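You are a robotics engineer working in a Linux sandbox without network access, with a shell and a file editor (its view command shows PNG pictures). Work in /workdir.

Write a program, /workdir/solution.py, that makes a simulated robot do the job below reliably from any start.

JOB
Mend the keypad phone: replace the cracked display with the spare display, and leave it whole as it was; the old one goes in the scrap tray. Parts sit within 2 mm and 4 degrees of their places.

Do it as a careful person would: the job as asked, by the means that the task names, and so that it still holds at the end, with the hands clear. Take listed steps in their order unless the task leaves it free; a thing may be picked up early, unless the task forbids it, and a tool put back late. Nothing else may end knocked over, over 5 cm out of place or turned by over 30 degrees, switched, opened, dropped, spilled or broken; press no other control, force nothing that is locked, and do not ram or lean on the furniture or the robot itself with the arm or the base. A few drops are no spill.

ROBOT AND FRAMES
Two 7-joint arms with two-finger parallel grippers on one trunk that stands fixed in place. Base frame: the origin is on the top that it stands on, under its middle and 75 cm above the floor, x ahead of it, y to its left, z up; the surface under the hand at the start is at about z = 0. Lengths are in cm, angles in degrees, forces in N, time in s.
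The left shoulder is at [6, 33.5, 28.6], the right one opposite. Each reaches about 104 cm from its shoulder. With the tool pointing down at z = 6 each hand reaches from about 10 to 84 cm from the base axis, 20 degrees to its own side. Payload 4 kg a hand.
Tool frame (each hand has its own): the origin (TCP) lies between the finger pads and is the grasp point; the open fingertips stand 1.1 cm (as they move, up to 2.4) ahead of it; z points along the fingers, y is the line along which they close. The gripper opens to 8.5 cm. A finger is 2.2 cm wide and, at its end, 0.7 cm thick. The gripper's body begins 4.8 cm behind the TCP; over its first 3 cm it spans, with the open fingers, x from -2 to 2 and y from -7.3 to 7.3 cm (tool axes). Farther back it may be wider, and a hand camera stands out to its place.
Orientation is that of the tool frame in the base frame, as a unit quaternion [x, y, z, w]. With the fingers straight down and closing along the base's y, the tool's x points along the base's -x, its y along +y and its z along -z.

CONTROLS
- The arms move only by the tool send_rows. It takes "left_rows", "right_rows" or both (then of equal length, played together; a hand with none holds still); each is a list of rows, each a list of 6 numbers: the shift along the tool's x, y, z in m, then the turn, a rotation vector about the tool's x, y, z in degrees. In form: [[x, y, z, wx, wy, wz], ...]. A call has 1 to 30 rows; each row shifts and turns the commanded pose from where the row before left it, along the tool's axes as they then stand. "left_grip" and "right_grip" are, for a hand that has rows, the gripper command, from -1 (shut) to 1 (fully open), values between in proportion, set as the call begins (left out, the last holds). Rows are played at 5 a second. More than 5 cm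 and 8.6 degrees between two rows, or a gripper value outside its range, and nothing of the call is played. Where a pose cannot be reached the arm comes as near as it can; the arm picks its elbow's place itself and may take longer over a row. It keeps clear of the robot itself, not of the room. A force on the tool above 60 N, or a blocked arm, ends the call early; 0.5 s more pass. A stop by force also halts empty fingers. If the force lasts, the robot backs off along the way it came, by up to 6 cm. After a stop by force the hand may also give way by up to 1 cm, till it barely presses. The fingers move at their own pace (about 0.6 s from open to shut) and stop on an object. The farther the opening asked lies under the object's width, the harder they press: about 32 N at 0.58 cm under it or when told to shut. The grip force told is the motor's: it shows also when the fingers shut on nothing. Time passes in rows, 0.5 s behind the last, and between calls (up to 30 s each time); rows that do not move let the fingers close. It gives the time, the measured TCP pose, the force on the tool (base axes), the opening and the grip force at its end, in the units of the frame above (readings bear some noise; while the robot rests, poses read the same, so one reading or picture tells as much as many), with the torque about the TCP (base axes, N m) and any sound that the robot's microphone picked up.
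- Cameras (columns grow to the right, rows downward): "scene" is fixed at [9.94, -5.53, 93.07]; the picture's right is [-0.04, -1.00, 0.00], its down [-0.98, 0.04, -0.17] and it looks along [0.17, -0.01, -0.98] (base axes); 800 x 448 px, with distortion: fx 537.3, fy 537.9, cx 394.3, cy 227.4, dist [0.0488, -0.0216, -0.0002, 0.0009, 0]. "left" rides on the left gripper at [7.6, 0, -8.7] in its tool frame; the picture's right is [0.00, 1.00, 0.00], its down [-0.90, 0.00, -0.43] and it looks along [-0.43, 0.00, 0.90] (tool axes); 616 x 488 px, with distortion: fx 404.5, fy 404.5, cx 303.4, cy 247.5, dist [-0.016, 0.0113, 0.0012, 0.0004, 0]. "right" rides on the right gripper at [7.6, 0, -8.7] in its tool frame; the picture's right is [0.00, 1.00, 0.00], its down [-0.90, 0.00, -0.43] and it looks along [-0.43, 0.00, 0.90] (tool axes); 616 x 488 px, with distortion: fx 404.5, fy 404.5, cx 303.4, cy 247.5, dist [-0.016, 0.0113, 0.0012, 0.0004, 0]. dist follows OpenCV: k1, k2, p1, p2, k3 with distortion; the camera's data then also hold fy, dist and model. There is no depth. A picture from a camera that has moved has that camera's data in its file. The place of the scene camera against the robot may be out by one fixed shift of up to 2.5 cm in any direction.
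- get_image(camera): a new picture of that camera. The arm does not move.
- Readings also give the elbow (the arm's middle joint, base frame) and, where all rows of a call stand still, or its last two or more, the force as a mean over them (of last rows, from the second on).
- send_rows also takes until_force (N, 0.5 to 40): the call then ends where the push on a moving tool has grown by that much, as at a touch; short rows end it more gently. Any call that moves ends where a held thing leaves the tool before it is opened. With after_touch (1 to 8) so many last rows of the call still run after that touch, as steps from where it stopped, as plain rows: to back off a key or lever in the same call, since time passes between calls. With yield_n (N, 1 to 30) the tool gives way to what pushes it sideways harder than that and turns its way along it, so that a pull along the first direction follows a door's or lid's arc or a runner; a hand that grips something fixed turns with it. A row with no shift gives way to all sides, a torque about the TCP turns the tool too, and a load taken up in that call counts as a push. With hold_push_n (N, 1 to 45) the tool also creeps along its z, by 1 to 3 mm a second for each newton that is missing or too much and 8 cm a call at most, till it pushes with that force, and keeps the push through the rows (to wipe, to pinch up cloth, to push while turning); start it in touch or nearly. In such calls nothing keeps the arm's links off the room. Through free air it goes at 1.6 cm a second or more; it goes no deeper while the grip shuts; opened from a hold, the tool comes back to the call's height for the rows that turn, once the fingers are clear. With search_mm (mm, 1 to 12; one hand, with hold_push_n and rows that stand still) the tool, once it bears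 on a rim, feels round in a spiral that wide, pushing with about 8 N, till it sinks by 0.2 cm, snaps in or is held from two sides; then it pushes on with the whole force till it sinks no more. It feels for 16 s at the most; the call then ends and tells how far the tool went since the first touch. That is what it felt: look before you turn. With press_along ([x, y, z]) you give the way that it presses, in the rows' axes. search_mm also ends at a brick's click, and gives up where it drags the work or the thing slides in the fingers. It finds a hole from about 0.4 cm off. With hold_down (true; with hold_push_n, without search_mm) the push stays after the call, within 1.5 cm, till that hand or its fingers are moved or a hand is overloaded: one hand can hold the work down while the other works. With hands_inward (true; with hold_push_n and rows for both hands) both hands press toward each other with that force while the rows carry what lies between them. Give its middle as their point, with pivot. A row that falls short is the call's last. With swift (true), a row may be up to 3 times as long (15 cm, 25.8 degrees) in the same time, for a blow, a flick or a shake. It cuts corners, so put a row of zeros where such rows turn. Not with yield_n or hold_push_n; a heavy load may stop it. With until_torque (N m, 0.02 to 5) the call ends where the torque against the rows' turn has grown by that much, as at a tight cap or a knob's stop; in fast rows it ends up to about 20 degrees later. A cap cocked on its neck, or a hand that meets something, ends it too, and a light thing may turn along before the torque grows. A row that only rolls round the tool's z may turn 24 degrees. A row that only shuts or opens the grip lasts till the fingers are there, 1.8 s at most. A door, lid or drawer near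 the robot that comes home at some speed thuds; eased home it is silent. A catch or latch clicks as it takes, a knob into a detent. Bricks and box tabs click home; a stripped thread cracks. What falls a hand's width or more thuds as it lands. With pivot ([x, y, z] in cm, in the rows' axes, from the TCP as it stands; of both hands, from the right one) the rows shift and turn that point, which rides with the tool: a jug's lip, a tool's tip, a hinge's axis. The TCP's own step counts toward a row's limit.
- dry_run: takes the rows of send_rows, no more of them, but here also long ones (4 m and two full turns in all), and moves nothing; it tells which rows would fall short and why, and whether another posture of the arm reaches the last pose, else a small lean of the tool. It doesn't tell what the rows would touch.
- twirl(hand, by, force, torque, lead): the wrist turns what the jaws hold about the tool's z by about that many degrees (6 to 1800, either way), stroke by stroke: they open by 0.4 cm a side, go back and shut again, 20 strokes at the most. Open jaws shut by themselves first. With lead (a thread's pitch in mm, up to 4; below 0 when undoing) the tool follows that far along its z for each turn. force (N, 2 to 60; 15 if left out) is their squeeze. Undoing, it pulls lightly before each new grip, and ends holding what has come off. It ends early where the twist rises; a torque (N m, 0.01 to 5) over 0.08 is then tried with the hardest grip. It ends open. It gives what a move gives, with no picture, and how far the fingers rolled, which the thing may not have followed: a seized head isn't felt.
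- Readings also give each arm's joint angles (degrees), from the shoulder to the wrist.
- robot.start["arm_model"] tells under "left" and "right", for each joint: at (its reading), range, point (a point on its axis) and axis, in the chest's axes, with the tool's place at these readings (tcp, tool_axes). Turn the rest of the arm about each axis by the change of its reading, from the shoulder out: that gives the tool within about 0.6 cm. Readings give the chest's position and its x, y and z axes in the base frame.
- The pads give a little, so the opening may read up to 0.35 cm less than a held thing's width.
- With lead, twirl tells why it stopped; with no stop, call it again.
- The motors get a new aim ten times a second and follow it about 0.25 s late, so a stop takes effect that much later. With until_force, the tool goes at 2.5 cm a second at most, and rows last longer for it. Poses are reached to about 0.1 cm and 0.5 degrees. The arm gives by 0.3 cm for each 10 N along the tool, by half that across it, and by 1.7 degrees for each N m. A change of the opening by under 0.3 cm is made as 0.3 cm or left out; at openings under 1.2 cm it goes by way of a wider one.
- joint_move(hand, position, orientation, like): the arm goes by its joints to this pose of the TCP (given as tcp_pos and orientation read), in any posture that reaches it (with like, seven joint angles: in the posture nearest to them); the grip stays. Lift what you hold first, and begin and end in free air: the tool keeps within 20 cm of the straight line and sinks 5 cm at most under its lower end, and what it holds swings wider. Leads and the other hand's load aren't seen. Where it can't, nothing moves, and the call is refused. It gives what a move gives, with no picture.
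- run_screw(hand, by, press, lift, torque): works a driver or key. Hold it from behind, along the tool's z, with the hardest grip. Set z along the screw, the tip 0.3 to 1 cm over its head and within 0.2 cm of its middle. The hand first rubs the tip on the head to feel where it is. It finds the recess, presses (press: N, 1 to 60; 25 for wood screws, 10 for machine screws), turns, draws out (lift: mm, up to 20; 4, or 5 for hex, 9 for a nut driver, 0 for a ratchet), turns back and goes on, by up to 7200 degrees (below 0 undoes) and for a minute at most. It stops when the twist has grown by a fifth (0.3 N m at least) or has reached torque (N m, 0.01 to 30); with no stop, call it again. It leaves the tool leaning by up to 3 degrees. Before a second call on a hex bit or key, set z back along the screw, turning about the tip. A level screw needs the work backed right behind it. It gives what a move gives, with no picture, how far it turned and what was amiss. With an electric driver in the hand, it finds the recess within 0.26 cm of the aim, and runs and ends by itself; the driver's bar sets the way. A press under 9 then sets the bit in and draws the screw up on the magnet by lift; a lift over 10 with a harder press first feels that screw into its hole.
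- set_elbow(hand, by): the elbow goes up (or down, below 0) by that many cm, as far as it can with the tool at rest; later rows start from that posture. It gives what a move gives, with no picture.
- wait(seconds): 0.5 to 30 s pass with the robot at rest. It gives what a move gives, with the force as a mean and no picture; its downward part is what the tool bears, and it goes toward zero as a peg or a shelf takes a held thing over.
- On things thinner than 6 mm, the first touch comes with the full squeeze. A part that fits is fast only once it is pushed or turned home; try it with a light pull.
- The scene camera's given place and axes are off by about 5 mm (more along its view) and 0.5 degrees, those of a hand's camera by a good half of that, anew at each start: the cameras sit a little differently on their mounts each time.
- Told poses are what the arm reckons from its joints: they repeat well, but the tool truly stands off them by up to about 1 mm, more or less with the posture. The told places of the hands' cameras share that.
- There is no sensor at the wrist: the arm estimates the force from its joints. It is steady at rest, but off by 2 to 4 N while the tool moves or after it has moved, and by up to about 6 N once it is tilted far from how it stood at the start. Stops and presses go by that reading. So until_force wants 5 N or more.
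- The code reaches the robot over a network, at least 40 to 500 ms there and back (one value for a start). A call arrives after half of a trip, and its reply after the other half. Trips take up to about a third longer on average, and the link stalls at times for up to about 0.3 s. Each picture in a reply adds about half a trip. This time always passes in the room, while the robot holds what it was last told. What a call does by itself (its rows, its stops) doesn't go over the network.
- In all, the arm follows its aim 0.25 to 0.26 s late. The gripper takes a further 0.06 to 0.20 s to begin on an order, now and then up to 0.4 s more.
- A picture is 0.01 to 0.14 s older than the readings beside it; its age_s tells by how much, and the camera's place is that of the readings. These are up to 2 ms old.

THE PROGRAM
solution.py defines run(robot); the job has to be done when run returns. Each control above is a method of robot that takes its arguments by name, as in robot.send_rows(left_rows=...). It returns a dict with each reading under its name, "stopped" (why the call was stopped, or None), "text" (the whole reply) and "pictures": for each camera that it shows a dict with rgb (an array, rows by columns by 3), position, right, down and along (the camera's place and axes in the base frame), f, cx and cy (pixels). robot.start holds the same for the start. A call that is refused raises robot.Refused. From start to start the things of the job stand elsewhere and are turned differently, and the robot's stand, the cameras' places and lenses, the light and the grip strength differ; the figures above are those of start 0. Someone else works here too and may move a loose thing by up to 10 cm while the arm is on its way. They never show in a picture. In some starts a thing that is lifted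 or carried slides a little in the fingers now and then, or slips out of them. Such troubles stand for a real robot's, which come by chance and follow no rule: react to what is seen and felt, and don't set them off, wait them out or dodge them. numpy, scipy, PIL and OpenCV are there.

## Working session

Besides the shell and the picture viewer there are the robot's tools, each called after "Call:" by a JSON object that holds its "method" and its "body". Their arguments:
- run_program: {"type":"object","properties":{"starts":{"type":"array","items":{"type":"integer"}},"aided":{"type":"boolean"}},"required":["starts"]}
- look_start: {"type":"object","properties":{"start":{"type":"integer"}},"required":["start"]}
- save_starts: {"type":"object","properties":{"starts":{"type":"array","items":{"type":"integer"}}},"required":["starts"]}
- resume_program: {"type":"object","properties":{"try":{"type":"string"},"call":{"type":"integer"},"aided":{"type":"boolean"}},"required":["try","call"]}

Start 0 reads:
t: 0.0
left_tcp_pos: [44.59, 11.19, 30.27]
left_orientation: [0.001, 1.0, -0.001, 0.0]
left_ft_force: [0.0, 0.0, 0.0]
left_wrist_torque: [0.0, 0.0, 0.0]
left_grip_width: 8.5
left_finger_force: 0.0
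left_joint angles: [1.8, 24.2, -41.8, 83.1, 16.1, 78.8, 135.9]
left_elbow: [22.91, 33.19, 67.09]
right_tcp_pos: [44.14, -31.79, 26.12]
right_orientation: [0.0, 1.0, 0.0, 0.001]
right_ft_force: [0.0, 0.0, 0.0]
right_wrist_torque: [0.0, 0.0, 0.0]
right_grip_width: 8.5
right_finger_force: 0.1
right_joint angles: [-49.7, 43.1, -91.6, 99.2, 43.4, 84.3, 132.2]
right_elbow: [23.38, -55.39, 59.7]
chest position: [-0.01, -0.02, 28.58]
chest axes: [[1.0, 0.0, 0.0], [0.0, 1.0, 0.0], [0.0, 0.0, 1.0]]
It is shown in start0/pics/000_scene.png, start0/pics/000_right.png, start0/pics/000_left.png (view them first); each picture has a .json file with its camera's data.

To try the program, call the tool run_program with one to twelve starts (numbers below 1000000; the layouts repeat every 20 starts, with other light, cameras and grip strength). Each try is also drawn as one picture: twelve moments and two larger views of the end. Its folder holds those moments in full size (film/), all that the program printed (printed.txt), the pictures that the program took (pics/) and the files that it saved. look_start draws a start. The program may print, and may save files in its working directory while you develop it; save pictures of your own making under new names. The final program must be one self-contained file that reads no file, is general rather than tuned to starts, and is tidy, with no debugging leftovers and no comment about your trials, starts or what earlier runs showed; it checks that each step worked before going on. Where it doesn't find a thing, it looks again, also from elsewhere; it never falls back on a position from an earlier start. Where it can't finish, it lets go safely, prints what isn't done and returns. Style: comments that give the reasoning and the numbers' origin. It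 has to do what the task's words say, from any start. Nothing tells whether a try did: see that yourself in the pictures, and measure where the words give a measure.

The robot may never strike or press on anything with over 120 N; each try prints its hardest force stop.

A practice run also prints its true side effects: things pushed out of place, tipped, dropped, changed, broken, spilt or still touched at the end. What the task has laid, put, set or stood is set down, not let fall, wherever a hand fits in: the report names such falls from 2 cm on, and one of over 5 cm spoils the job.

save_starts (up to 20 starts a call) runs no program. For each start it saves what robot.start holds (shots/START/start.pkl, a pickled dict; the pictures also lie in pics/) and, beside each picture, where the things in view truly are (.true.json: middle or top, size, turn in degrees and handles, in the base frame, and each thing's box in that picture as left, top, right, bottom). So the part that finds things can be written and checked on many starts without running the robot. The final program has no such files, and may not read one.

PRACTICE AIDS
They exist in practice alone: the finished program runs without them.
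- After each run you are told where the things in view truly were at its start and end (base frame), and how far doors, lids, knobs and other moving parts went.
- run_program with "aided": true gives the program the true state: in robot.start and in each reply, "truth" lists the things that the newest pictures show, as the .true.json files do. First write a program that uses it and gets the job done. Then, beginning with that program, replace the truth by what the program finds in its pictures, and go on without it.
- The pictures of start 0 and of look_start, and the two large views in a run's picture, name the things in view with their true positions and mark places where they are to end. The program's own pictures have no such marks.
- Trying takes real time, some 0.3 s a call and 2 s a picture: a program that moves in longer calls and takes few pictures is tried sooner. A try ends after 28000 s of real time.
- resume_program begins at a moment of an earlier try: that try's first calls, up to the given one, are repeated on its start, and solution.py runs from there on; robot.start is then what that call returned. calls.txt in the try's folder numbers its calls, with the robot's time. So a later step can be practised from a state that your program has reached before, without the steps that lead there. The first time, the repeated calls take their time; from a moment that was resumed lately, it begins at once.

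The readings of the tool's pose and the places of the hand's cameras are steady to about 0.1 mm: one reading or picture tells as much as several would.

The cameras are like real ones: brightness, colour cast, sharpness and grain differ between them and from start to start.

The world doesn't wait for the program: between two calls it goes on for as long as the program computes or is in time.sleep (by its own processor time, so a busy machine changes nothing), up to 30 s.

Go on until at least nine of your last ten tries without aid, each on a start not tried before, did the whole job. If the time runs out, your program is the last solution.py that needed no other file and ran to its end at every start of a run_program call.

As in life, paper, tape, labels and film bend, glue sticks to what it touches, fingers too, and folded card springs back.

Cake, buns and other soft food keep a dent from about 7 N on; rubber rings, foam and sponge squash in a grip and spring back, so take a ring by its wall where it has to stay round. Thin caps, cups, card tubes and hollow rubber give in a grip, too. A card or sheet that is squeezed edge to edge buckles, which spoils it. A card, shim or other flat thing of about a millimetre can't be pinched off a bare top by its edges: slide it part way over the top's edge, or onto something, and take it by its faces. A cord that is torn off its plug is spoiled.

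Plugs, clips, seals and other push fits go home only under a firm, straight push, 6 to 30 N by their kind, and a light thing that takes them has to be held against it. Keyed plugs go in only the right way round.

```bash
cd /workdir; ls -laR . | head -50; cat start0/pics/*.json; nproc; python3 -V
```

```text
.:
total 16
drwxr-xr-x  4 agent agent 4096 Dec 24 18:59 .
drwxr-xr-x 22 root  root  4096 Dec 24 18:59 ..
drwxr-xr-x  2 agent agent 4096 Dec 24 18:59 pics
drwxr-xr-x  3 agent agent 4096 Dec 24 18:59 start0

./pics:
total 8
drwxr-xr-x 2 agent agent 4096 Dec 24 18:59 .
drwxr-xr-x 4 agent agent 4096 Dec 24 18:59 ..

./start0:
total 12
drwxr-xr-x 3 agent agent 4096 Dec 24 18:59 .
drwxr-xr-x 4 agent agent 4096 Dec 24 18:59 ..
drwxr-xr-x 2 agent agent 4096 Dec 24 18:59 pics

./start0/pics:
total 1288
drwxr-xr-x 2 agent agent   4096 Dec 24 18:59 .
drwxr-xr-x 3 agent agent   4096 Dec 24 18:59 ..
-rw-r--r-- 1 agent agent    270 Jan  1  1970 000_left.json
-rw-r--r-- 1 agent agent 398601 Jan  1  1970 000_left.png
-rw-r--r-- 1 agent agent    268 Jan  1  1970 000_right.json
-rw-r--r-- 1 agent agent 382981 Jan  1  1970 000_right.png
-rw-r--r-- 1 agent agent    272 Jan  1  1970 000_scene.json
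-rw-r--r-- 1 agent agent 508172 Jan  1  1970 000_scene.png
{"position": [36.93, 11.31, 38.9], "right": [-0.0001, 1.0, -0.0008], "down": [0.9026, 0.0003, 0.4304], "along": [0.4304, -0.0006, -0.9026], "f": 404.5, "cx": 303.4, "cy": 247.5, "fy": 404.5, "dist": [-0.016, 0.0113, 0.0012, 0.0004, 0], "model": "radial", "age_s": 0.019}{"position": [36.46, -31.69, 34.89], "right": [-0.0003, 1.0, 0.001], "down": [0.9023, -0.0002, 0.431], "along": [0.431, 0.0011, -0.9023], "f": 404.5, "cx": 303.4, "cy": 247.5, "fy": 404.5, "dist": [-0.016, 0.0113, 0.0012, 0.0004, 0], "model": "radial", "age_s": 0.038}{"position": [9.94, -5.53, 93.07], "right": [-0.0396, -0.9992, 0.0], "down": [-0.9841, 0.039, -0.1732], "along": [0.173, -0.0069, -0.9849], "f": 537.3, "cx": 394.3, "cy": 227.4, "fy": 537.9, "dist": [0.0488, -0.0216, -0.0002, 0.0009, 0], "model": "radial", "age_s": 0.039}2
Python 3.13.15
```

View /workdir/start0/pics/000_scene.png

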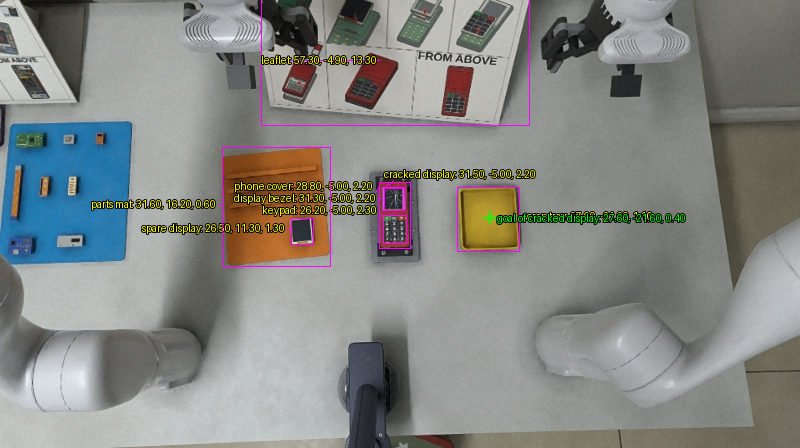

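View /workdir/start0/pics/000_right.png

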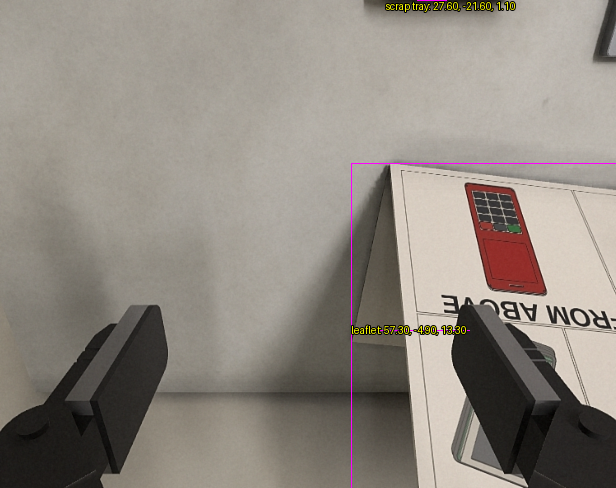

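View /workdir/start0/pics/000_left.png

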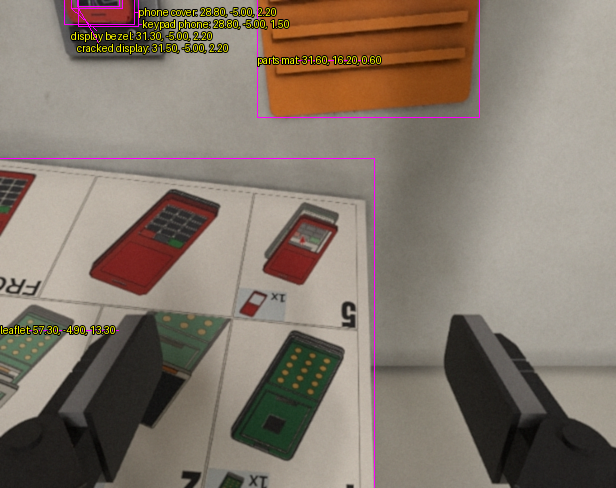

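Call:
{"method": "save_starts", "body": {"starts": [0,1,2,3,4,5,6,7,8,9,10,11,12,13,14,15,16,17,18,19]}}

```text
shots/0: start.pkl, pics/000_scene.true.json, pics/000_right.true.json, pics/000_left.true.json
shots/1: start.pkl, pics/000_scene.true.json, pics/000_right.true.json, pics/000_left.true.json
shots/2: start.pkl, pics/000_scene.true.json, pics/000_right.true.json, pics/000_left.true.json
shots/3: start.pkl, pics/000_scene.true.json, pics/000_right.true.json, pics/000_left.true.json
shots/4: start.pkl, pics/000_scene.true.json, pics/000_right.true.json, pics/000_left.true.json
shots/5: start.pkl, pics/000_scene.true.json, pics/000_right.true.json, pics/000_left.true.json
shots/6: start.pkl, pics/000_scene.true.json, pics/000_right.true.json, pics/000_left.true.json
shots/7: start.pkl, pics/000_scene.true.json, pics/000_right.true.json, pics/000_left.true.json
shots/8: start.pkl, pics/000_scene.true.json, pics/000_right.true.json, pics/000_left.true.json
shots/9: start.pkl, pics/000_scene.true.json, pics/000_right.true.json, pics/000_left.true.json
shots/10: start.pkl, pics/000_scene.true.json, pics/000_right.true.json, pics/000_left.true.json
shots/11: start.pkl, pics/000_scene.true.json, pics/000_right.true.json, pics/000_left.true.json
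shots/12: start.pkl, pics/000_scene.true.json, pics/000_right.true.json, pics/000_left.true.json
shots/13: start.pkl, pics/000_scene.true.json, pics/000_right.true.json, pics/000_left.true.json
shots/14: start.pkl, pics/000_scene.true.json, pics/000_right.true.json, pics/000_left.true.json
shots/15: start.pkl, pics/000_scene.true.json, pics/000_right.true.json, pics/000_left.true.json
shots/16: start.pkl, pics/000_scene.true.json, pics/000_right.true.json, pics/000_left.true.json
shots/17: start.pkl, pics/000_scene.true.json, pics/000_right.true.json, pics/000_left.true.json
shots/18: start.pkl, pics/000_scene.true.json, pics/000_right.true.json, pics/000_left.true.json
shots/19: start.pkl, pics/000_scene.true.json, pics/000_right.true.json, pics/000_left.true.json
```

```bash
cd /workdir; ls -R shots/0; python3 -c "
import json,pickle
print(json.dumps(json.load(open('shots/0/pics/000_scene.true.json')),indent=0).replace('\n',' '))
s=pickle.load(open('shots/0/start.pkl','rb'))
for k,v in s.items():
    if k=='pictures':
        for c,p in v.items(): print(c,{a:(b if a!='rgb' else b.shape) for a,b in p.items()})
    else: print(k,v)
"
```

```text
shots/0:
pics
start.pkl

shots/0/pics:
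000_left.json
000_left.png
000_left.true.json
000_right.json
000_right.png
000_right.true.json
000_scene.json
000_scene.png
000_scene.true.json
{ "time_s": 0.0, "things": [ { "name": "spare display", "centre": [ 26.5, 11.3, 1.3 ], "size": [ 3.6, 4.4, 0.4 ], "yaw": -86.0, "tilt": 0, "foot_top_z": [ 1.1, 1.5 ], "box": [ 291, 218, 313, 244 ] }, { "name": "keypad", "centre": [ 26.2, -5.0, 2.3 ], "size": [ 4.2, 5.3, 0.8 ], "yaw": -90.0, "tilt": 0, "foot_top_z": [ 2.0, 2.7 ], "box": [ 383, 215, 406, 243 ] }, { "name": "display bezel", "centre": [ 31.3, -5.0, 2.2 ], "size": [ 4.3, 5.5, 0.5 ], "yaw": -90.0, "tilt": 0, "foot_top_z": [ 2.0, 2.4 ], "box": [ 382, 187, 405, 210 ] }, { "name": "phone cover", "centre": [ 28.8, -5.0, 2.2 ], "size": [ 5.0, 11.6, 0.8 ], "yaw": -90.0, "tilt": 0, "foot_top_z": [ 1.8, 2.6 ], "box": [ 379, 182, 410, 248 ] }, { "name": "cracked display", "centre": [ 31.5, -5.0, 2.2 ], "size": [ 3.6, 4.4, 0.4 ], "yaw": -90.0, "tilt": 0, "foot_top_z": [ 2.0, 2.4 ], "box": [ 384, 188, 402, 210 ] }, { "name": "scrap", "top": [ 27.6, -21.6, 0.4 ], "size": [ 9.4, 10.4 ], "yaw": -90.0 }, { "name": "leaflet", "centre": [ 57.3, -4.9, 13.3 ], "size": [ 42.0, 19.3, 26.5 ], "yaw": -97.0, "tilt": 0, "foot_top_z": [ 0.0, 26.5 ], "box": [ 261, -2, 529, 125 ] }, { "name": "scrap tray", "centre": [ 27.6, -21.6, 1.1 ], "size": [ 10.0, 11.0, 2.2 ], "yaw": -90.0, "tilt": 0, "foot_top_z": [ 0.0, 2.2 ], "box": [ 457, 187, 519, 251 ] }, { "name": "parts mat", "centre": [ 31.6, 16.2, 0.6 ], "size": [ 18.0, 20.0, 1.1 ], "yaw": -86.0, "tilt": 0, "foot_top_z": [ 0.0, 1.1 ], "box": [ 222, 147, 330, 266 ] }, { "name": "keypad phone", "centre": [ 28.8, -5.0, 1.5 ], "size": [ 5.0, 11.9, 1.1 ], "yaw": -90.0, "tilt": 0, "foot_top_z": [ 1.0, 2.1 ] } ] }
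stopped None
text t: 0.0
left_tcp_pos: [44.59, 11.19, 30.27]
left_orientation: [0.001, 1.0, -0.001, 0.0]
left_ft_force: [0.0, 0.0, 0.0]
left_wrist_torque: [0.0, 0.0, 0.0]
left_grip_width: 8.5
left_finger_force: 0.0
left_joint angles: [1.8, 24.2, -41.8, 83.1, 16.1, 78.8, 135.9]
left_elbow: [22.91, 33.19, 67.09]
right_tcp_pos: [44.14, -31.79, 26.12]
right_orientation: [0.0, 1.0, 0.0, 0.001]
right_ft_force: [0.0, 0.0, 0.0]
right_wrist_torque: [0.0, 0.0, 0.0]
right_grip_width: 8.5
right_finger_force: 0.1
right_joint angles: [-49.7, 43.1, -91.6, 99.2, 43.4, 84.3, 132.2]
right_elbow: [23.38, -55.39, 59.7]
chest position: [-0.01, -0.02, 28.58]
chest axes: [[1.0, 0.0, 0.0], [0.0, 1.0, 0.0], [0.0, 0.0, 1.0]]
t 0.0
left_tcp_pos [44.59, 11.19, 30.27]
left_orientation [0.001, 1.0, -0.001, 0.0]
left_ft_force [0.0, 0.0, 0.0]
left_wrist_torque [0.0, 0.0, 0.0]
left_grip_width 8.5
left_finger_force 0.0
left_joint angles [1.8, 24.2, -41.8, 83.1, 16.1, 78.8, 135.9]
left_elbow [22.91, 33.19, 67.09]
right_tcp_pos [44.14, -31.79, 26.12]
right_orientation [0.0, 1.0, 0.0, 0.001]
right_ft_force [0.0, 0.0, 0.0]
right_wrist_torque [0.0, 0.0, 0.0]
right_grip_width 8.5
right_finger_force 0.1
right_joint angles [-49.7, 43.1, -91.6, 99.2, 43.4, 84.3, 132.2]
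right_elbow [23.38, -55.39, 59.7]
chest position [-0.01, -0.02, 28.58]
chest axes [[1.0, 0.0, 0.0], [0.0, 1.0, 0.0], [0.0, 0.0, 1.0]]
scene {'position': array([ 9.94, -5.53, 93.07]), 'right': array([-0.0396, -0.9992,  0.    ]), 'down': array([-0.9841,  0.039 , -0.1732]), 'along': array([ 0.173 , -0.0069, -0.9849]), 'f': 537.3, 'cx': 394.3, 'cy': 227.4, 'fy': 537.9, 'dist': array([ 0.0488, -0.0216, -0.0002,  0.0009,  0.    ]), 'model': 'radial', 'age_s': 0.039, 'rgb': (448, 800, 3)}
right {'position': array([ 36.46, -31.69,  34.89]), 'right': array([-3.e-04,  1.e+00,  1.e-03]), 'down': array([ 9.023e-01, -2.000e-04,  4.310e-01]), 'along': array([ 0.431 ,  0.0011, -0.9023]), 'f': 404.5, 'cx': 303.4, 'cy': 247.5, 'fy': 404.5, 'dist': array([-0.016 ,  0.0113,  0.0012,  0.0004,  0.    ]), 'model': 'radial', 'age_s': 0.038, 'rgb': (488, 616, 3)}
left {'position': array([36.93, 11.31, 38.9 ]), 'right': array([-1.e-04,  1.e+00, -8.e-04]), 'down': array([9.026e-01, 3.000e-04, 4.304e-01]), 'along': array([ 4.304e-01, -6.000e-04, -9.026e-01]), 'f': 404.5, 'cx': 303.4, 'cy': 247.5, 'fy': 404.5, 'dist': array([-0.016 ,  0.0113,  0.0012,  0.0004,  0.    ]), 'model': 'radial', 'age_s': 0.019, 'rgb': (488, 616, 3)}
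arm_model {'left': {'at': [1.76, 24.17, -41.77, 83.12, 16.13, 78.76, 135.91], 'range': [[-175.0, 175.0], [-126.0, 126.0], [-175.0, 175.0], [2.0, 145.0], [-175.0, 175.0], [-117.0, 117.0], [-175.0, 175.0]], 'point': [[6.0, 33.0, -12.83], [6.02, 33.54, 0.0], [14.64, 33.91, 19.2], [22.85, 33.18, 38.57], [37.12, 18.48, 34.7], [44.57, 11.23, 32.65], [44.57, 11.2, 15.9]], 'axis': [[0.0, 0.0, -1.0], [0.0306, 0.9995, 0.0], [0.4092, -0.0125, 0.9124], [0.6303, 0.7269, -0.2727], [0.704, -0.6832, -0.1938], [0.6964, 0.7177, -0.0002], [0.0007, -0.0009, -1.0]], 'slides': [False, False, False, False, False, False, False], 'tcp': [44.58, 11.19, 1.7], 'tool_axes': [[-1.0, 0.0009, -0.0007], [0.0009, 1.0, -0.0009], [0.0007, -0.0009, -1.0]]}, 'right': {'at': [-49.68, 43.15, -91.57, 99.22, 43.4, 84.27, 132.16], 'range': [[-175.0, 175.0], [-126.0, 126.0], [-175.0, 175.0], [2.0, 145.0], [-175.0, 175.0], [-117.0, 117.0], [-175.0, 175.0]], 'point': [[6.0, -33.0, -12.83], [5.59, -33.35, 0.0], [14.41, -44.73, 15.35], [23.41, -55.35, 31.14], [37.03, -39.65, 29.52], [44.1, -31.83, 28.48], [44.1, -31.8, 11.74]], 'axis': [[0.0, 0.0, 1.0], [0.7624, 0.6471, 0.0], [-0.4425, 0.5214, -0.7296], [-0.4929, 0.5383, 0.6836], [-0.6685, -0.7371, 0.0984], [-0.7407, 0.6718, -0.0002], [-0.0011, -0.0008, 1.0]], 'slides': [False, False, False, False, False, False, False], 'tcp': [44.12, -31.79, -2.47], 'tool_axes': [[-1.0, 0.0008, -0.0011], [0.0008, 1.0, 0.0008], [0.0011, 0.0008, -1.0]]}}
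```

```bash
cd /workdir; python3 -c "
from PIL import Image
for g in range(4):
    W=Image.new('RGB',(1600,448*3))
    for i in range(6):
        n=g*6+i
        if n>19: break
        W.paste(Image.open(f'shots/{n}/pics/000_scene.png'),((i%2)*800,(i//2)*448))
    W.save(f'/tmp/m{g}.png')
"
```

```text
(no output)
```

View /tmp/m0.png

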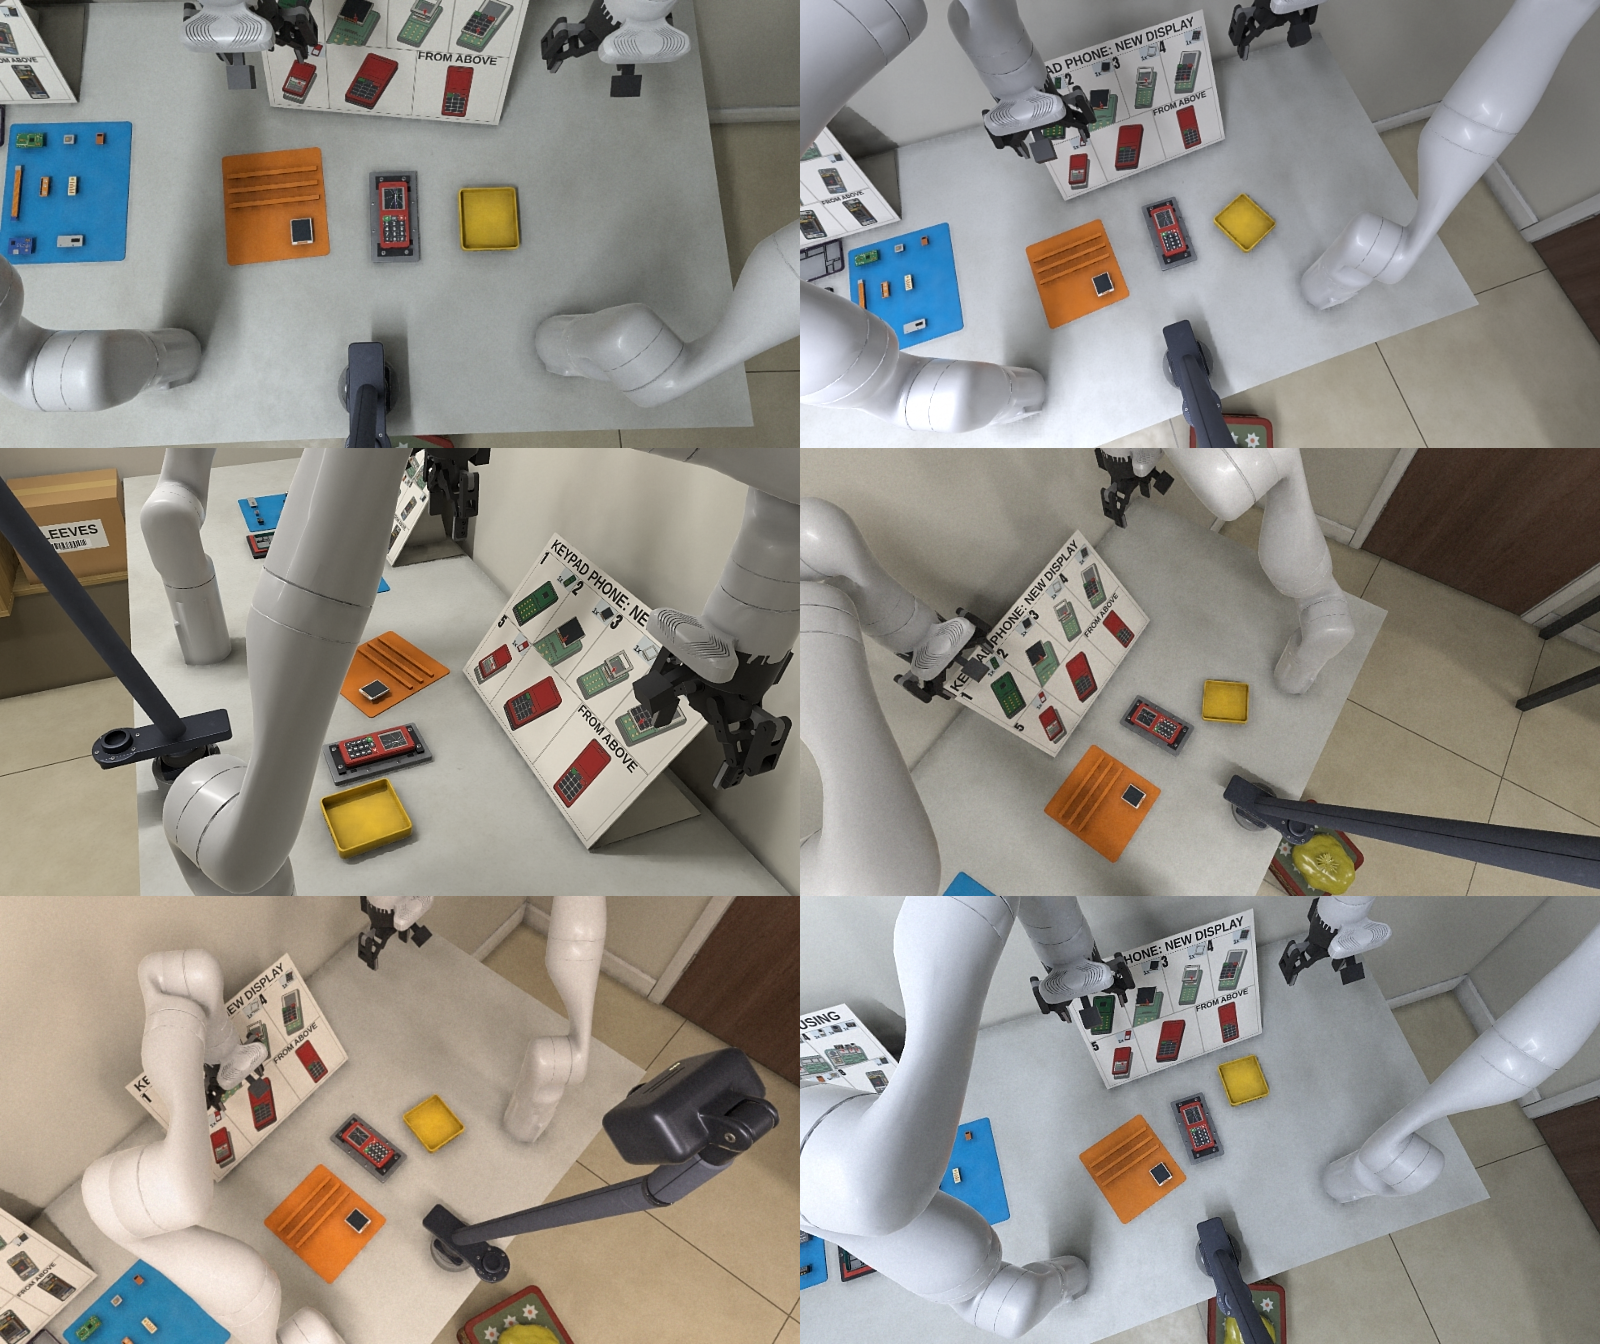

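View /tmp/m1.png

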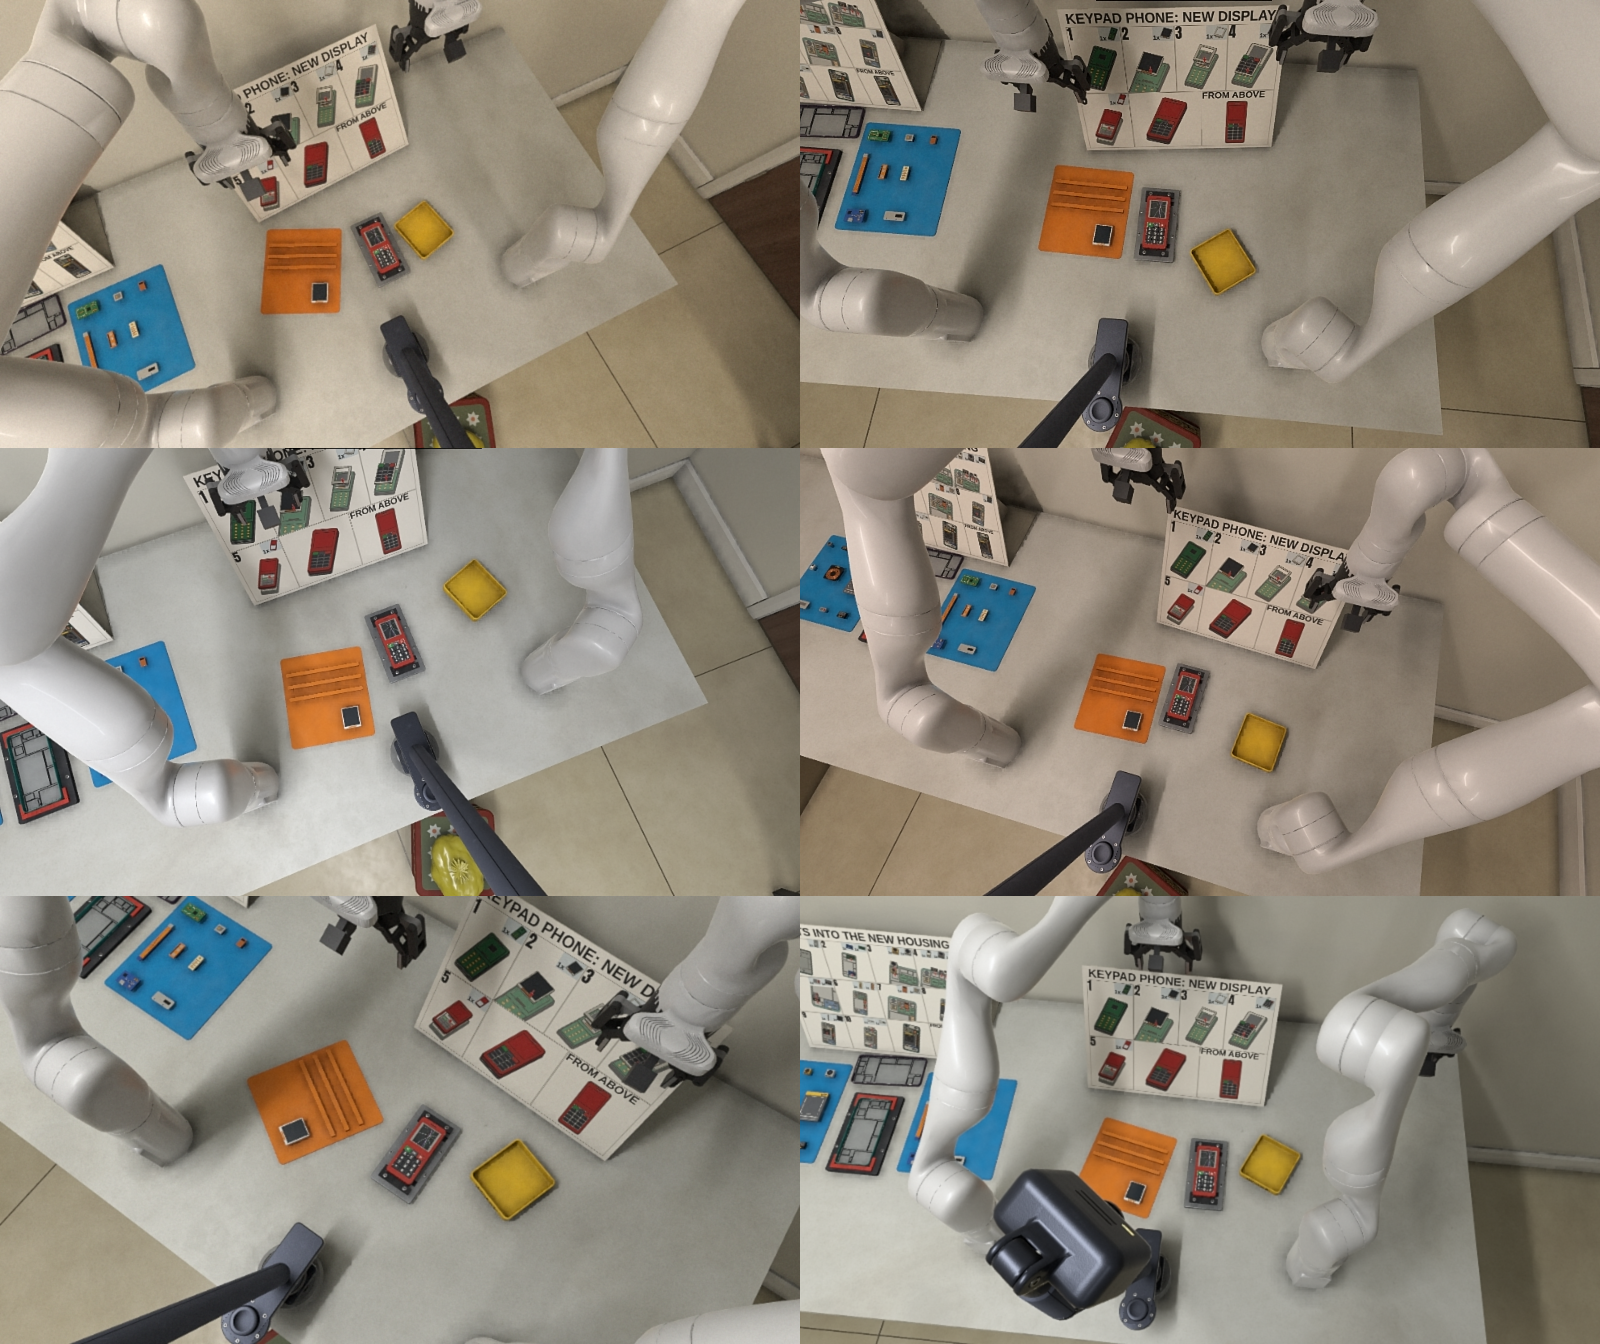

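```bash
cd /workdir; python3 -c "
import json,pickle
for n in range(20):
    t=json.load(open(f'shots/{n}/pics/000_scene.true.json'))['things']
    s=pickle.load(open(f'shots/{n}/start.pkl','rb'))
    print(n, s['left_tcp_pos'],s['right_tcp_pos'],s['chest position'],s['pictures']['scene']['position'])
    for x in sorted(t,key=lambda x:x['name']): print('    ',x['name'],x.get('centre',x.get('top')),x['size'],x['yaw'],x.get('foot_top_z'))
" > /tmp/all.txt; head -70 /tmp/all.txt
```

```text
0 [44.59, 11.19, 30.27] [44.14, -31.79, 26.12] [-0.01, -0.02, 28.58] [ 9.94 -5.53 93.07]
     cracked display [31.5, -5.0, 2.2] [3.6, 4.4, 0.4] -90.0 [2.0, 2.4]
     display bezel [31.3, -5.0, 2.2] [4.3, 5.5, 0.5] -90.0 [2.0, 2.4]
     keypad [26.2, -5.0, 2.3] [4.2, 5.3, 0.8] -90.0 [2.0, 2.7]
     keypad phone [28.8, -5.0, 1.5] [5.0, 11.9, 1.1] -90.0 [1.0, 2.1]
     leaflet [57.3, -4.9, 13.3] [42.0, 19.3, 26.5] -97.0 [0.0, 26.5]
     parts mat [31.6, 16.2, 0.6] [18.0, 20.0, 1.1] -86.0 [0.0, 1.1]
     phone cover [28.8, -5.0, 2.2] [5.0, 11.6, 0.8] -90.0 [1.8, 2.6]
     scrap [27.6, -21.6, 0.4] [9.4, 10.4] -90.0 None
     scrap tray [27.6, -21.6, 1.1] [10.0, 11.0, 2.2] -90.0 [0.0, 2.2]
     spare display [26.5, 11.3, 1.3] [3.6, 4.4, 0.4] -86.0 [1.1, 1.5]
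1 [36.44, 9.34, 34.59] [44.89, -30.56, 32.6] [0.0, 0.01, 28.58] [-3.81 -0.19 90.72]
     cracked display [31.5, -5.0, 2.2] [3.6, 4.4, 0.4] -90.0 [2.0, 2.4]
     display bezel [31.3, -5.0, 2.2] [4.3, 5.5, 0.5] -90.0 [2.0, 2.4]
     keypad [26.2, -5.0, 2.3] [4.2, 5.3, 0.8] -90.0 [2.0, 2.7]
     keypad phone [28.8, -5.0, 1.5] [5.0, 11.9, 1.1] -90.0 [1.0, 2.1]
     leaflet [55.9, -4.3, 13.3] [42.0, 19.3, 26.5] -85.0 [0.0, 26.5]
     parts mat [26.9, 17.1, 0.6] [18.0, 20.0, 1.1] -85.0 [0.0, 1.1]
     phone cover [28.8, -5.0, 2.2] [5.0, 11.6, 0.8] -90.0 [1.8, 2.6]
     scrap [25.2, -22.2, 0.4] [9.4, 10.4] -66.0 None
     scrap tray [25.2, -22.2, 1.1] [10.0, 11.0, 2.2] -66.0 [0.0, 2.2]
     spare display [21.8, 12.2, 1.3] [3.6, 4.4, 0.4] -85.0 [1.1, 1.5]
2 [45.2, 8.26, 32.69] [52.82, -38.63, 26.79] [-0.0, 0.01, 28.57] [  9.85 -71.27  71.86]
     cracked display [31.5, -5.0, 2.2] [3.6, 4.4, 0.4] -90.0 [2.0, 2.4]
     display bezel [31.3, -5.0, 2.2] [4.3, 5.5, 0.5] -90.0 [2.0, 2.4]
     keypad [26.2, -5.0, 2.3] [4.2, 5.3, 0.8] -90.0 [2.0, 2.7]
     keypad phone [28.8, -5.0, 1.5] [5.0, 11.9, 1.1] -90.0 [1.0, 2.1]
     leaflet [60.5, -11.3, 13.3] [42.0, 19.3, 26.5] -91.0 [0.0, 26.5]
     parts mat [36.6, 15.3, 0.6] [18.0, 20.0, 1.1] -69.0 [0.0, 1.1]
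     phone cover [28.8, -5.0, 2.2] [5.0, 11.6, 0.8] -90.0 [1.8, 2.6]
     scrap [23.1, -17.0, 0.4] [9.4, 10.4] -87.0 None
     spare display [33.1, 9.1, 1.3] [3.6, 4.4, 0.4] -69.0 [1.1, 1.5]
3 [53.64, 8.45, 34.06] [50.88, -36.23, 30.97] [0.0, -0.01, 28.57] [ 7.32 11.91 95.43]
     cracked display [31.5, -5.0, 2.2] [3.6, 4.4, 0.4] -90.0 [2.0, 2.4]
     display bezel [31.3, -5.0, 2.2] [4.3, 5.5, 0.5] -90.0 [2.0, 2.4]
     keypad [26.2, -5.0, 2.3] [4.2, 5.3, 0.8] -90.0 [2.0, 2.7]
     keypad phone [28.8, -5.0, 1.5] [5.0, 11.9, 1.1] -90.0 [1.0, 2.1]
     leaflet [55.1, -7.4, 13.3] [42.0, 19.3, 26.5] -90.0 [0.0, 26.5]
     parts mat [30.1, 15.8, 0.6] [18.0, 20.0, 1.1] -93.0 [0.0, 1.1]
     phone cover [28.8, -5.0, 2.2] [5.0, 11.6, 0.8] -90.0 [1.8, 2.6]
     scrap [17.2, -18.3, 0.4] [9.4, 10.4] -65.0 None
     spare display [24.4, 11.6, 1.3] [3.6, 4.4, 0.4] -93.0 [1.1, 1.5]
4 [44.94, 9.76, 30.72] [44.86, -30.72, 31.14] [-0.01, 0.0, 28.58] [ -7.29  28.35 124.95]
     cracked display [31.5, -5.0, 2.2] [3.6, 4.4, 0.4] -90.0 [2.0, 2.4]
     display bezel [31.3, -5.0, 2.2] [4.3, 5.5, 0.5] -90.0 [2.0, 2.4]
     keypad [26.2, -5.0, 2.3] [4.2, 5.3, 0.8] -90.0 [2.0, 2.7]
     keypad phone [28.8, -5.0, 1.5] [5.0, 11.9, 1.1] -90.0 [1.0, 2.1]
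     leaflet [57.6, 1.8, 13.3] [42.0, 19.3, 26.5] -90.0 [0.0, 26.5]
     parts mat [24.5, 13.6, 0.6] [18.0, 20.0, 1.1] -90.0 [0.0, 1.1]
     phone cover [28.8, -5.0, 2.2] [5.0, 11.6, 0.8] -90.0 [1.8, 2.6]
     scrap [21.2, -19.0, 0.4] [9.4, 10.4] -103.0 None
     scrap tray [21.2, -19.0, 1.1] [10.0, 11.0, 2.2] -103.0 [0.0, 2.2]
     spare display [19.0, 9.1, 1.3] [3.6, 4.4, 0.4] -90.0 [1.1, 1.5]
5 [45.41, 7.34, 35.47] [43.26, -32.88, 29.22] [0.0, -0.01, 28.57] [ 7.25  2.66 93.25]
     cracked display [31.5, -5.0, 2.2] [3.6, 4.4, 0.4] -90.0 [2.0, 2.4]
     display bezel [31.3, -5.0, 2.2] [4.3, 5.5, 0.5] -90.0 [2.0, 2.4]
     keypad [26.2, -5.0, 2.3] [4.2, 5.3, 0.8] -90.0 [2.0, 2.7]
     keypad phone [28.8, -5.0, 1.5] [5.0, 11.9, 1.1] -90.0 [1.0, 2.1]
     leaflet [55.9, -7.6, 13.3] [42.0, 19.3, 26.5] -88.0 [0.0, 26.5]
     parts mat [24.8, 12.6, 0.6] [18.0, 20.0, 1.1] -73.0 [0.0, 1.1]
     phone cover [28.8, -5.0, 2.2] [5.0, 11.6, 0.8] -90.0 [1.8, 2.6]
     scrap [36.4, -19.7, 0.4] [9.4, 10.4] -91.0 None
     scrap tray [36.4, -19.7, 1.1] [10.0, 11.0, 2.2] -91.0 [0.0, 2.2]
     spare display [20.8, 6.7, 1.3] [3.6, 4.4, 0.4] -73.0 [1.1, 1.5]
6 [36.31, 9.59, 34.47] [47.2, -26.98, 29.35] [0.01, 0.02, 28.58] [ 2.29  3.23 92.42]
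     cracked display [26.5, -5.0, 2.2] [3.6, 4.4, 0.4] -90.0 [2.0, 2.4]
     display bezel [26.3, -5.0, 2.2] [4.3, 5.5, 0.5] -90.0 [2.0, 2.4]
     keypad [21.2, -5.0, 2.3] [4.2, 5.3, 0.8] -90.0 [2.0, 2.7]
     keypad phone [23.8, -5.0, 1.5] [5.0, 11.9, 1.1] -90.0 [1.0, 2.1]
     leaflet [53.6, -1.7, 13.3] [42.0, 19.3, 26.5] -86.0 [0.0, 26.5]
```

```bash
cd /workdir; python3 -c "
import json,pickle,glob
for n in range(20):
    d={}
    for f in glob.glob(f'shots/{n}/pics/*.true.json'):
        for x in json.load(open(f))['things']: d[x['name']]=x
    s=pickle.load(open(f'shots/{n}/start.pkl','rb'))
    o=f'{n:2d} '
    for k in ['keypad phone','parts mat','spare display','scrap','leaflet']:
        x=d.get(k)
        o+= f'{k[:6]} '+ (str(x.get('centre',x.get('top'))[:2])+' '+str(x['yaw']) if x else 'None')+' | '
    print(o, set(d)-{'keypad phone','parts mat','spare display','scrap','leaflet','scrap tray','keypad','display bezel','phone cover','cracked display'}, s['pictures']['scene']['position'],s['pictures']['left']['f'],s['pictures']['left']['rgb'].shape,s['pictures']['scene']['rgb'].shape,s['pictures']['scene']['model'])
"
```

```text
 0 keypad [28.8, -5.0] -90.0 | parts  [31.6, 16.2] -86.0 | spare  [26.5, 11.3] -86.0 | scrap [27.6, -21.6] -90.0 | leafle [57.3, -4.9] -97.0 |  set() [ 9.94 -5.53 93.07] 404.5 (488, 616, 3) (448, 800, 3) radial
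 1 keypad [28.8, -5.0] -90.0 | parts  [26.9, 17.1] -85.0 | spare  [21.8, 12.2] -85.0 | scrap [25.2, -22.2] -66.0 | leafle [55.9, -4.3] -85.0 |  set() [-3.81 -0.19 90.72] 404.5 (488, 616, 3) (448, 800, 3) radial
 2 keypad [28.8, -5.0] -90.0 | parts  [36.6, 15.3] -69.0 | spare  [33.1, 9.1] -69.0 | scrap [23.1, -17.0] -87.0 | leafle [60.5, -11.3] -91.0 |  set() [  9.85 -71.27  71.86] 404.5 (488, 616, 3) (448, 800, 3) radial
 3 keypad [28.8, -5.0] -90.0 | parts  [30.1, 15.8] -93.0 | spare  [24.4, 11.6] -93.0 | scrap [17.2, -18.3] -65.0 | leafle [55.1, -7.4] -90.0 |  set() [ 7.32 11.91 95.43] 404.5 (488, 616, 3) (448, 800, 3) radial
 4 keypad [28.8, -5.0] -90.0 | parts  [24.5, 13.6] -90.0 | spare  [19.0, 9.1] -90.0 | scrap [21.2, -19.0] -103.0 | leafle [57.6, 1.8] -90.0 |  set() [ -7.29  28.35 124.95] 404.5 (488, 616, 3) (448, 800, 3) radial
 5 keypad [28.8, -5.0] -90.0 | parts  [24.8, 12.6] -73.0 | spare  [20.8, 6.7] -73.0 | scrap [36.4, -19.7] -91.0 | leafle [55.9, -7.6] -88.0 |  set() [ 7.25  2.66 93.25] 404.5 (488, 616, 3) (448, 800, 3) radial
 6 keypad [23.8, -5.0] -90.0 | parts  [27.3, 13.5] -115.0 | spare  [20.4, 11.8] -115.0 | scrap [23.3, -16.3] 104.0 | leafle [53.6, -1.7] -86.0 |  set() [ 2.29  3.23 92.42] 404.5 (488, 616, 3) (448, 800, 3) radial
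 7 keypad [28.8, -5.0] -90.0 | parts  [30.9, 10.7] -92.0 | spare  [25.3, 6.3] -92.0 | scrap [21.5, -19.6] -55.0 | leafle [56.7, -7.2] -84.0 |  {'shield can'} [  0.21 -14.79  93.68] 404.5 (488, 616, 3) (448, 800, 3) radial
 8 keypad [23.8, -5.0] -90.0 | parts  [18.1, 13.1] -101.0 | spare  [11.8, 9.7] -101.0 | scrap [28.4, -26.2] -70.0 | leafle [52.8, 0.1] -90.0 |  set() [-1.19  5.05 98.19] 404.5 (488, 616, 3) (448, 800, 3) radial
 9 keypad [28.8, -5.0] -90.0 | parts  None | spare  [19.7, 5.2] -86.0 | scrap [22.9, -24.6] -97.0 | leafle [55.3, -13.6] -93.0 |  set() [ -0.5  -16.52  95.89] 404.5 (488, 616, 3) (448, 800, 3) radial
10 keypad [28.8, -5.0] -90.0 | parts  [26.6, 15.8] -121.0 | spare  [19.6, 14.8] -121.0 | scrap [34.1, -21.2] -109.0 | leafle [57.2, -12.4] -94.0 |  {'shield can'} [  5.62 -14.62  94.23] 404.5 (488, 616, 3) (448, 800, 3) radial
11 keypad None | parts  [23.9, 8.2] -103.0 | spare  [17.6, 5.0] -103.0 | scrap [27.2, -23.9] -115.0 | leafle [51.9, -1.1] -91.0 |  set() [-22.08 -13.01 124.51] 404.5 (488, 616, 3) (448, 800, 3) radial
12 keypad [28.8, -5.0] -90.0 | parts  [28.7, 13.8] -78.0 | spare  [24.3, 8.2] -78.0 | scrap [24.2, -19.3] -115.0 | leafle [56.2, -7.3] -87.0 |  {'shield can'} [ 5.42 -9.01 92.8 ] 404.5 (488, 616, 3) (448, 800, 3) radial
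13 keypad [23.8, -5.0] -90.0 | parts  None | spare  [15.1, 6.7] -70.0 | scrap [13.5, -17.5] -80.0 | leafle [52.7, -0.7] -92.0 |  set() [ -7.69  16.61 126.61] 404.5 (488, 616, 3) (448, 800, 3) radial
14 keypad [28.8, -5.0] -90.0 | parts  [28.2, 11.2] -97.0 | spare  [22.2, 7.4] -97.0 | scrap [21.9, -22.9] -100.0 | leafle [56.2, -8.4] -91.0 |  set() [  3.91 -17.31  92.03] 404.5 (488, 616, 3) (448, 800, 3) radial
15 keypad [28.8, -5.0] -90.0 | parts  [31.0, 16.0] -95.0 | spare  [25.1, 12.0] -95.0 | scrap [35.6, -27.4] -114.0 | leafle [57.2, -15.4] -85.0 |  {'shield can'} [ 1.56 -8.58 92.32] 404.5 (488, 616, 3) (448, 800, 3) radial
16 keypad [28.8, -5.0] -90.0 | parts  [34.1, 15.9] -90.0 | spare  [28.6, 11.5] -90.0 | scrap [33.6, -24.5] -101.0 | leafle [59.6, -14.0] -93.0 |  set() [12.09 -6.49 93.04] 404.5 (488, 616, 3) (448, 800, 3) radial
17 keypad [28.8, -5.0] -90.0 | parts  [33.7, 13.9] -106.0 | spare  [27.2, 11.0] -106.0 | scrap [23.2, -27.5] -69.0 | leafle [58.1, -10.1] -87.0 |  set() [ 11.27 -20.99  94.32] 404.5 (488, 616, 3) (448, 800, 3) radial
18 keypad [28.8, -5.0] -90.0 | parts  [26.3, 15.9] -81.0 | spare  [21.6, 10.6] -81.0 | scrap [21.8, -25.4] -72.0 | leafle [57.6, 0.2] -85.0 |  set() [  2.55 -22.34  90.97] 404.5 (488, 616, 3) (448, 800, 3) radial
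19 keypad [28.8, -10.0] -90.0 | parts  [26.6, 9.6] -123.0 | spare  [19.6, 8.9] -123.0 | scrap [32.0, -31.3] -126.0 | leafle [56.4, -1.6] -90.0 |  set() [ -8.48 -15.75  96.89] 404.5 (488, 616, 3) (448, 800, 3) radial
```

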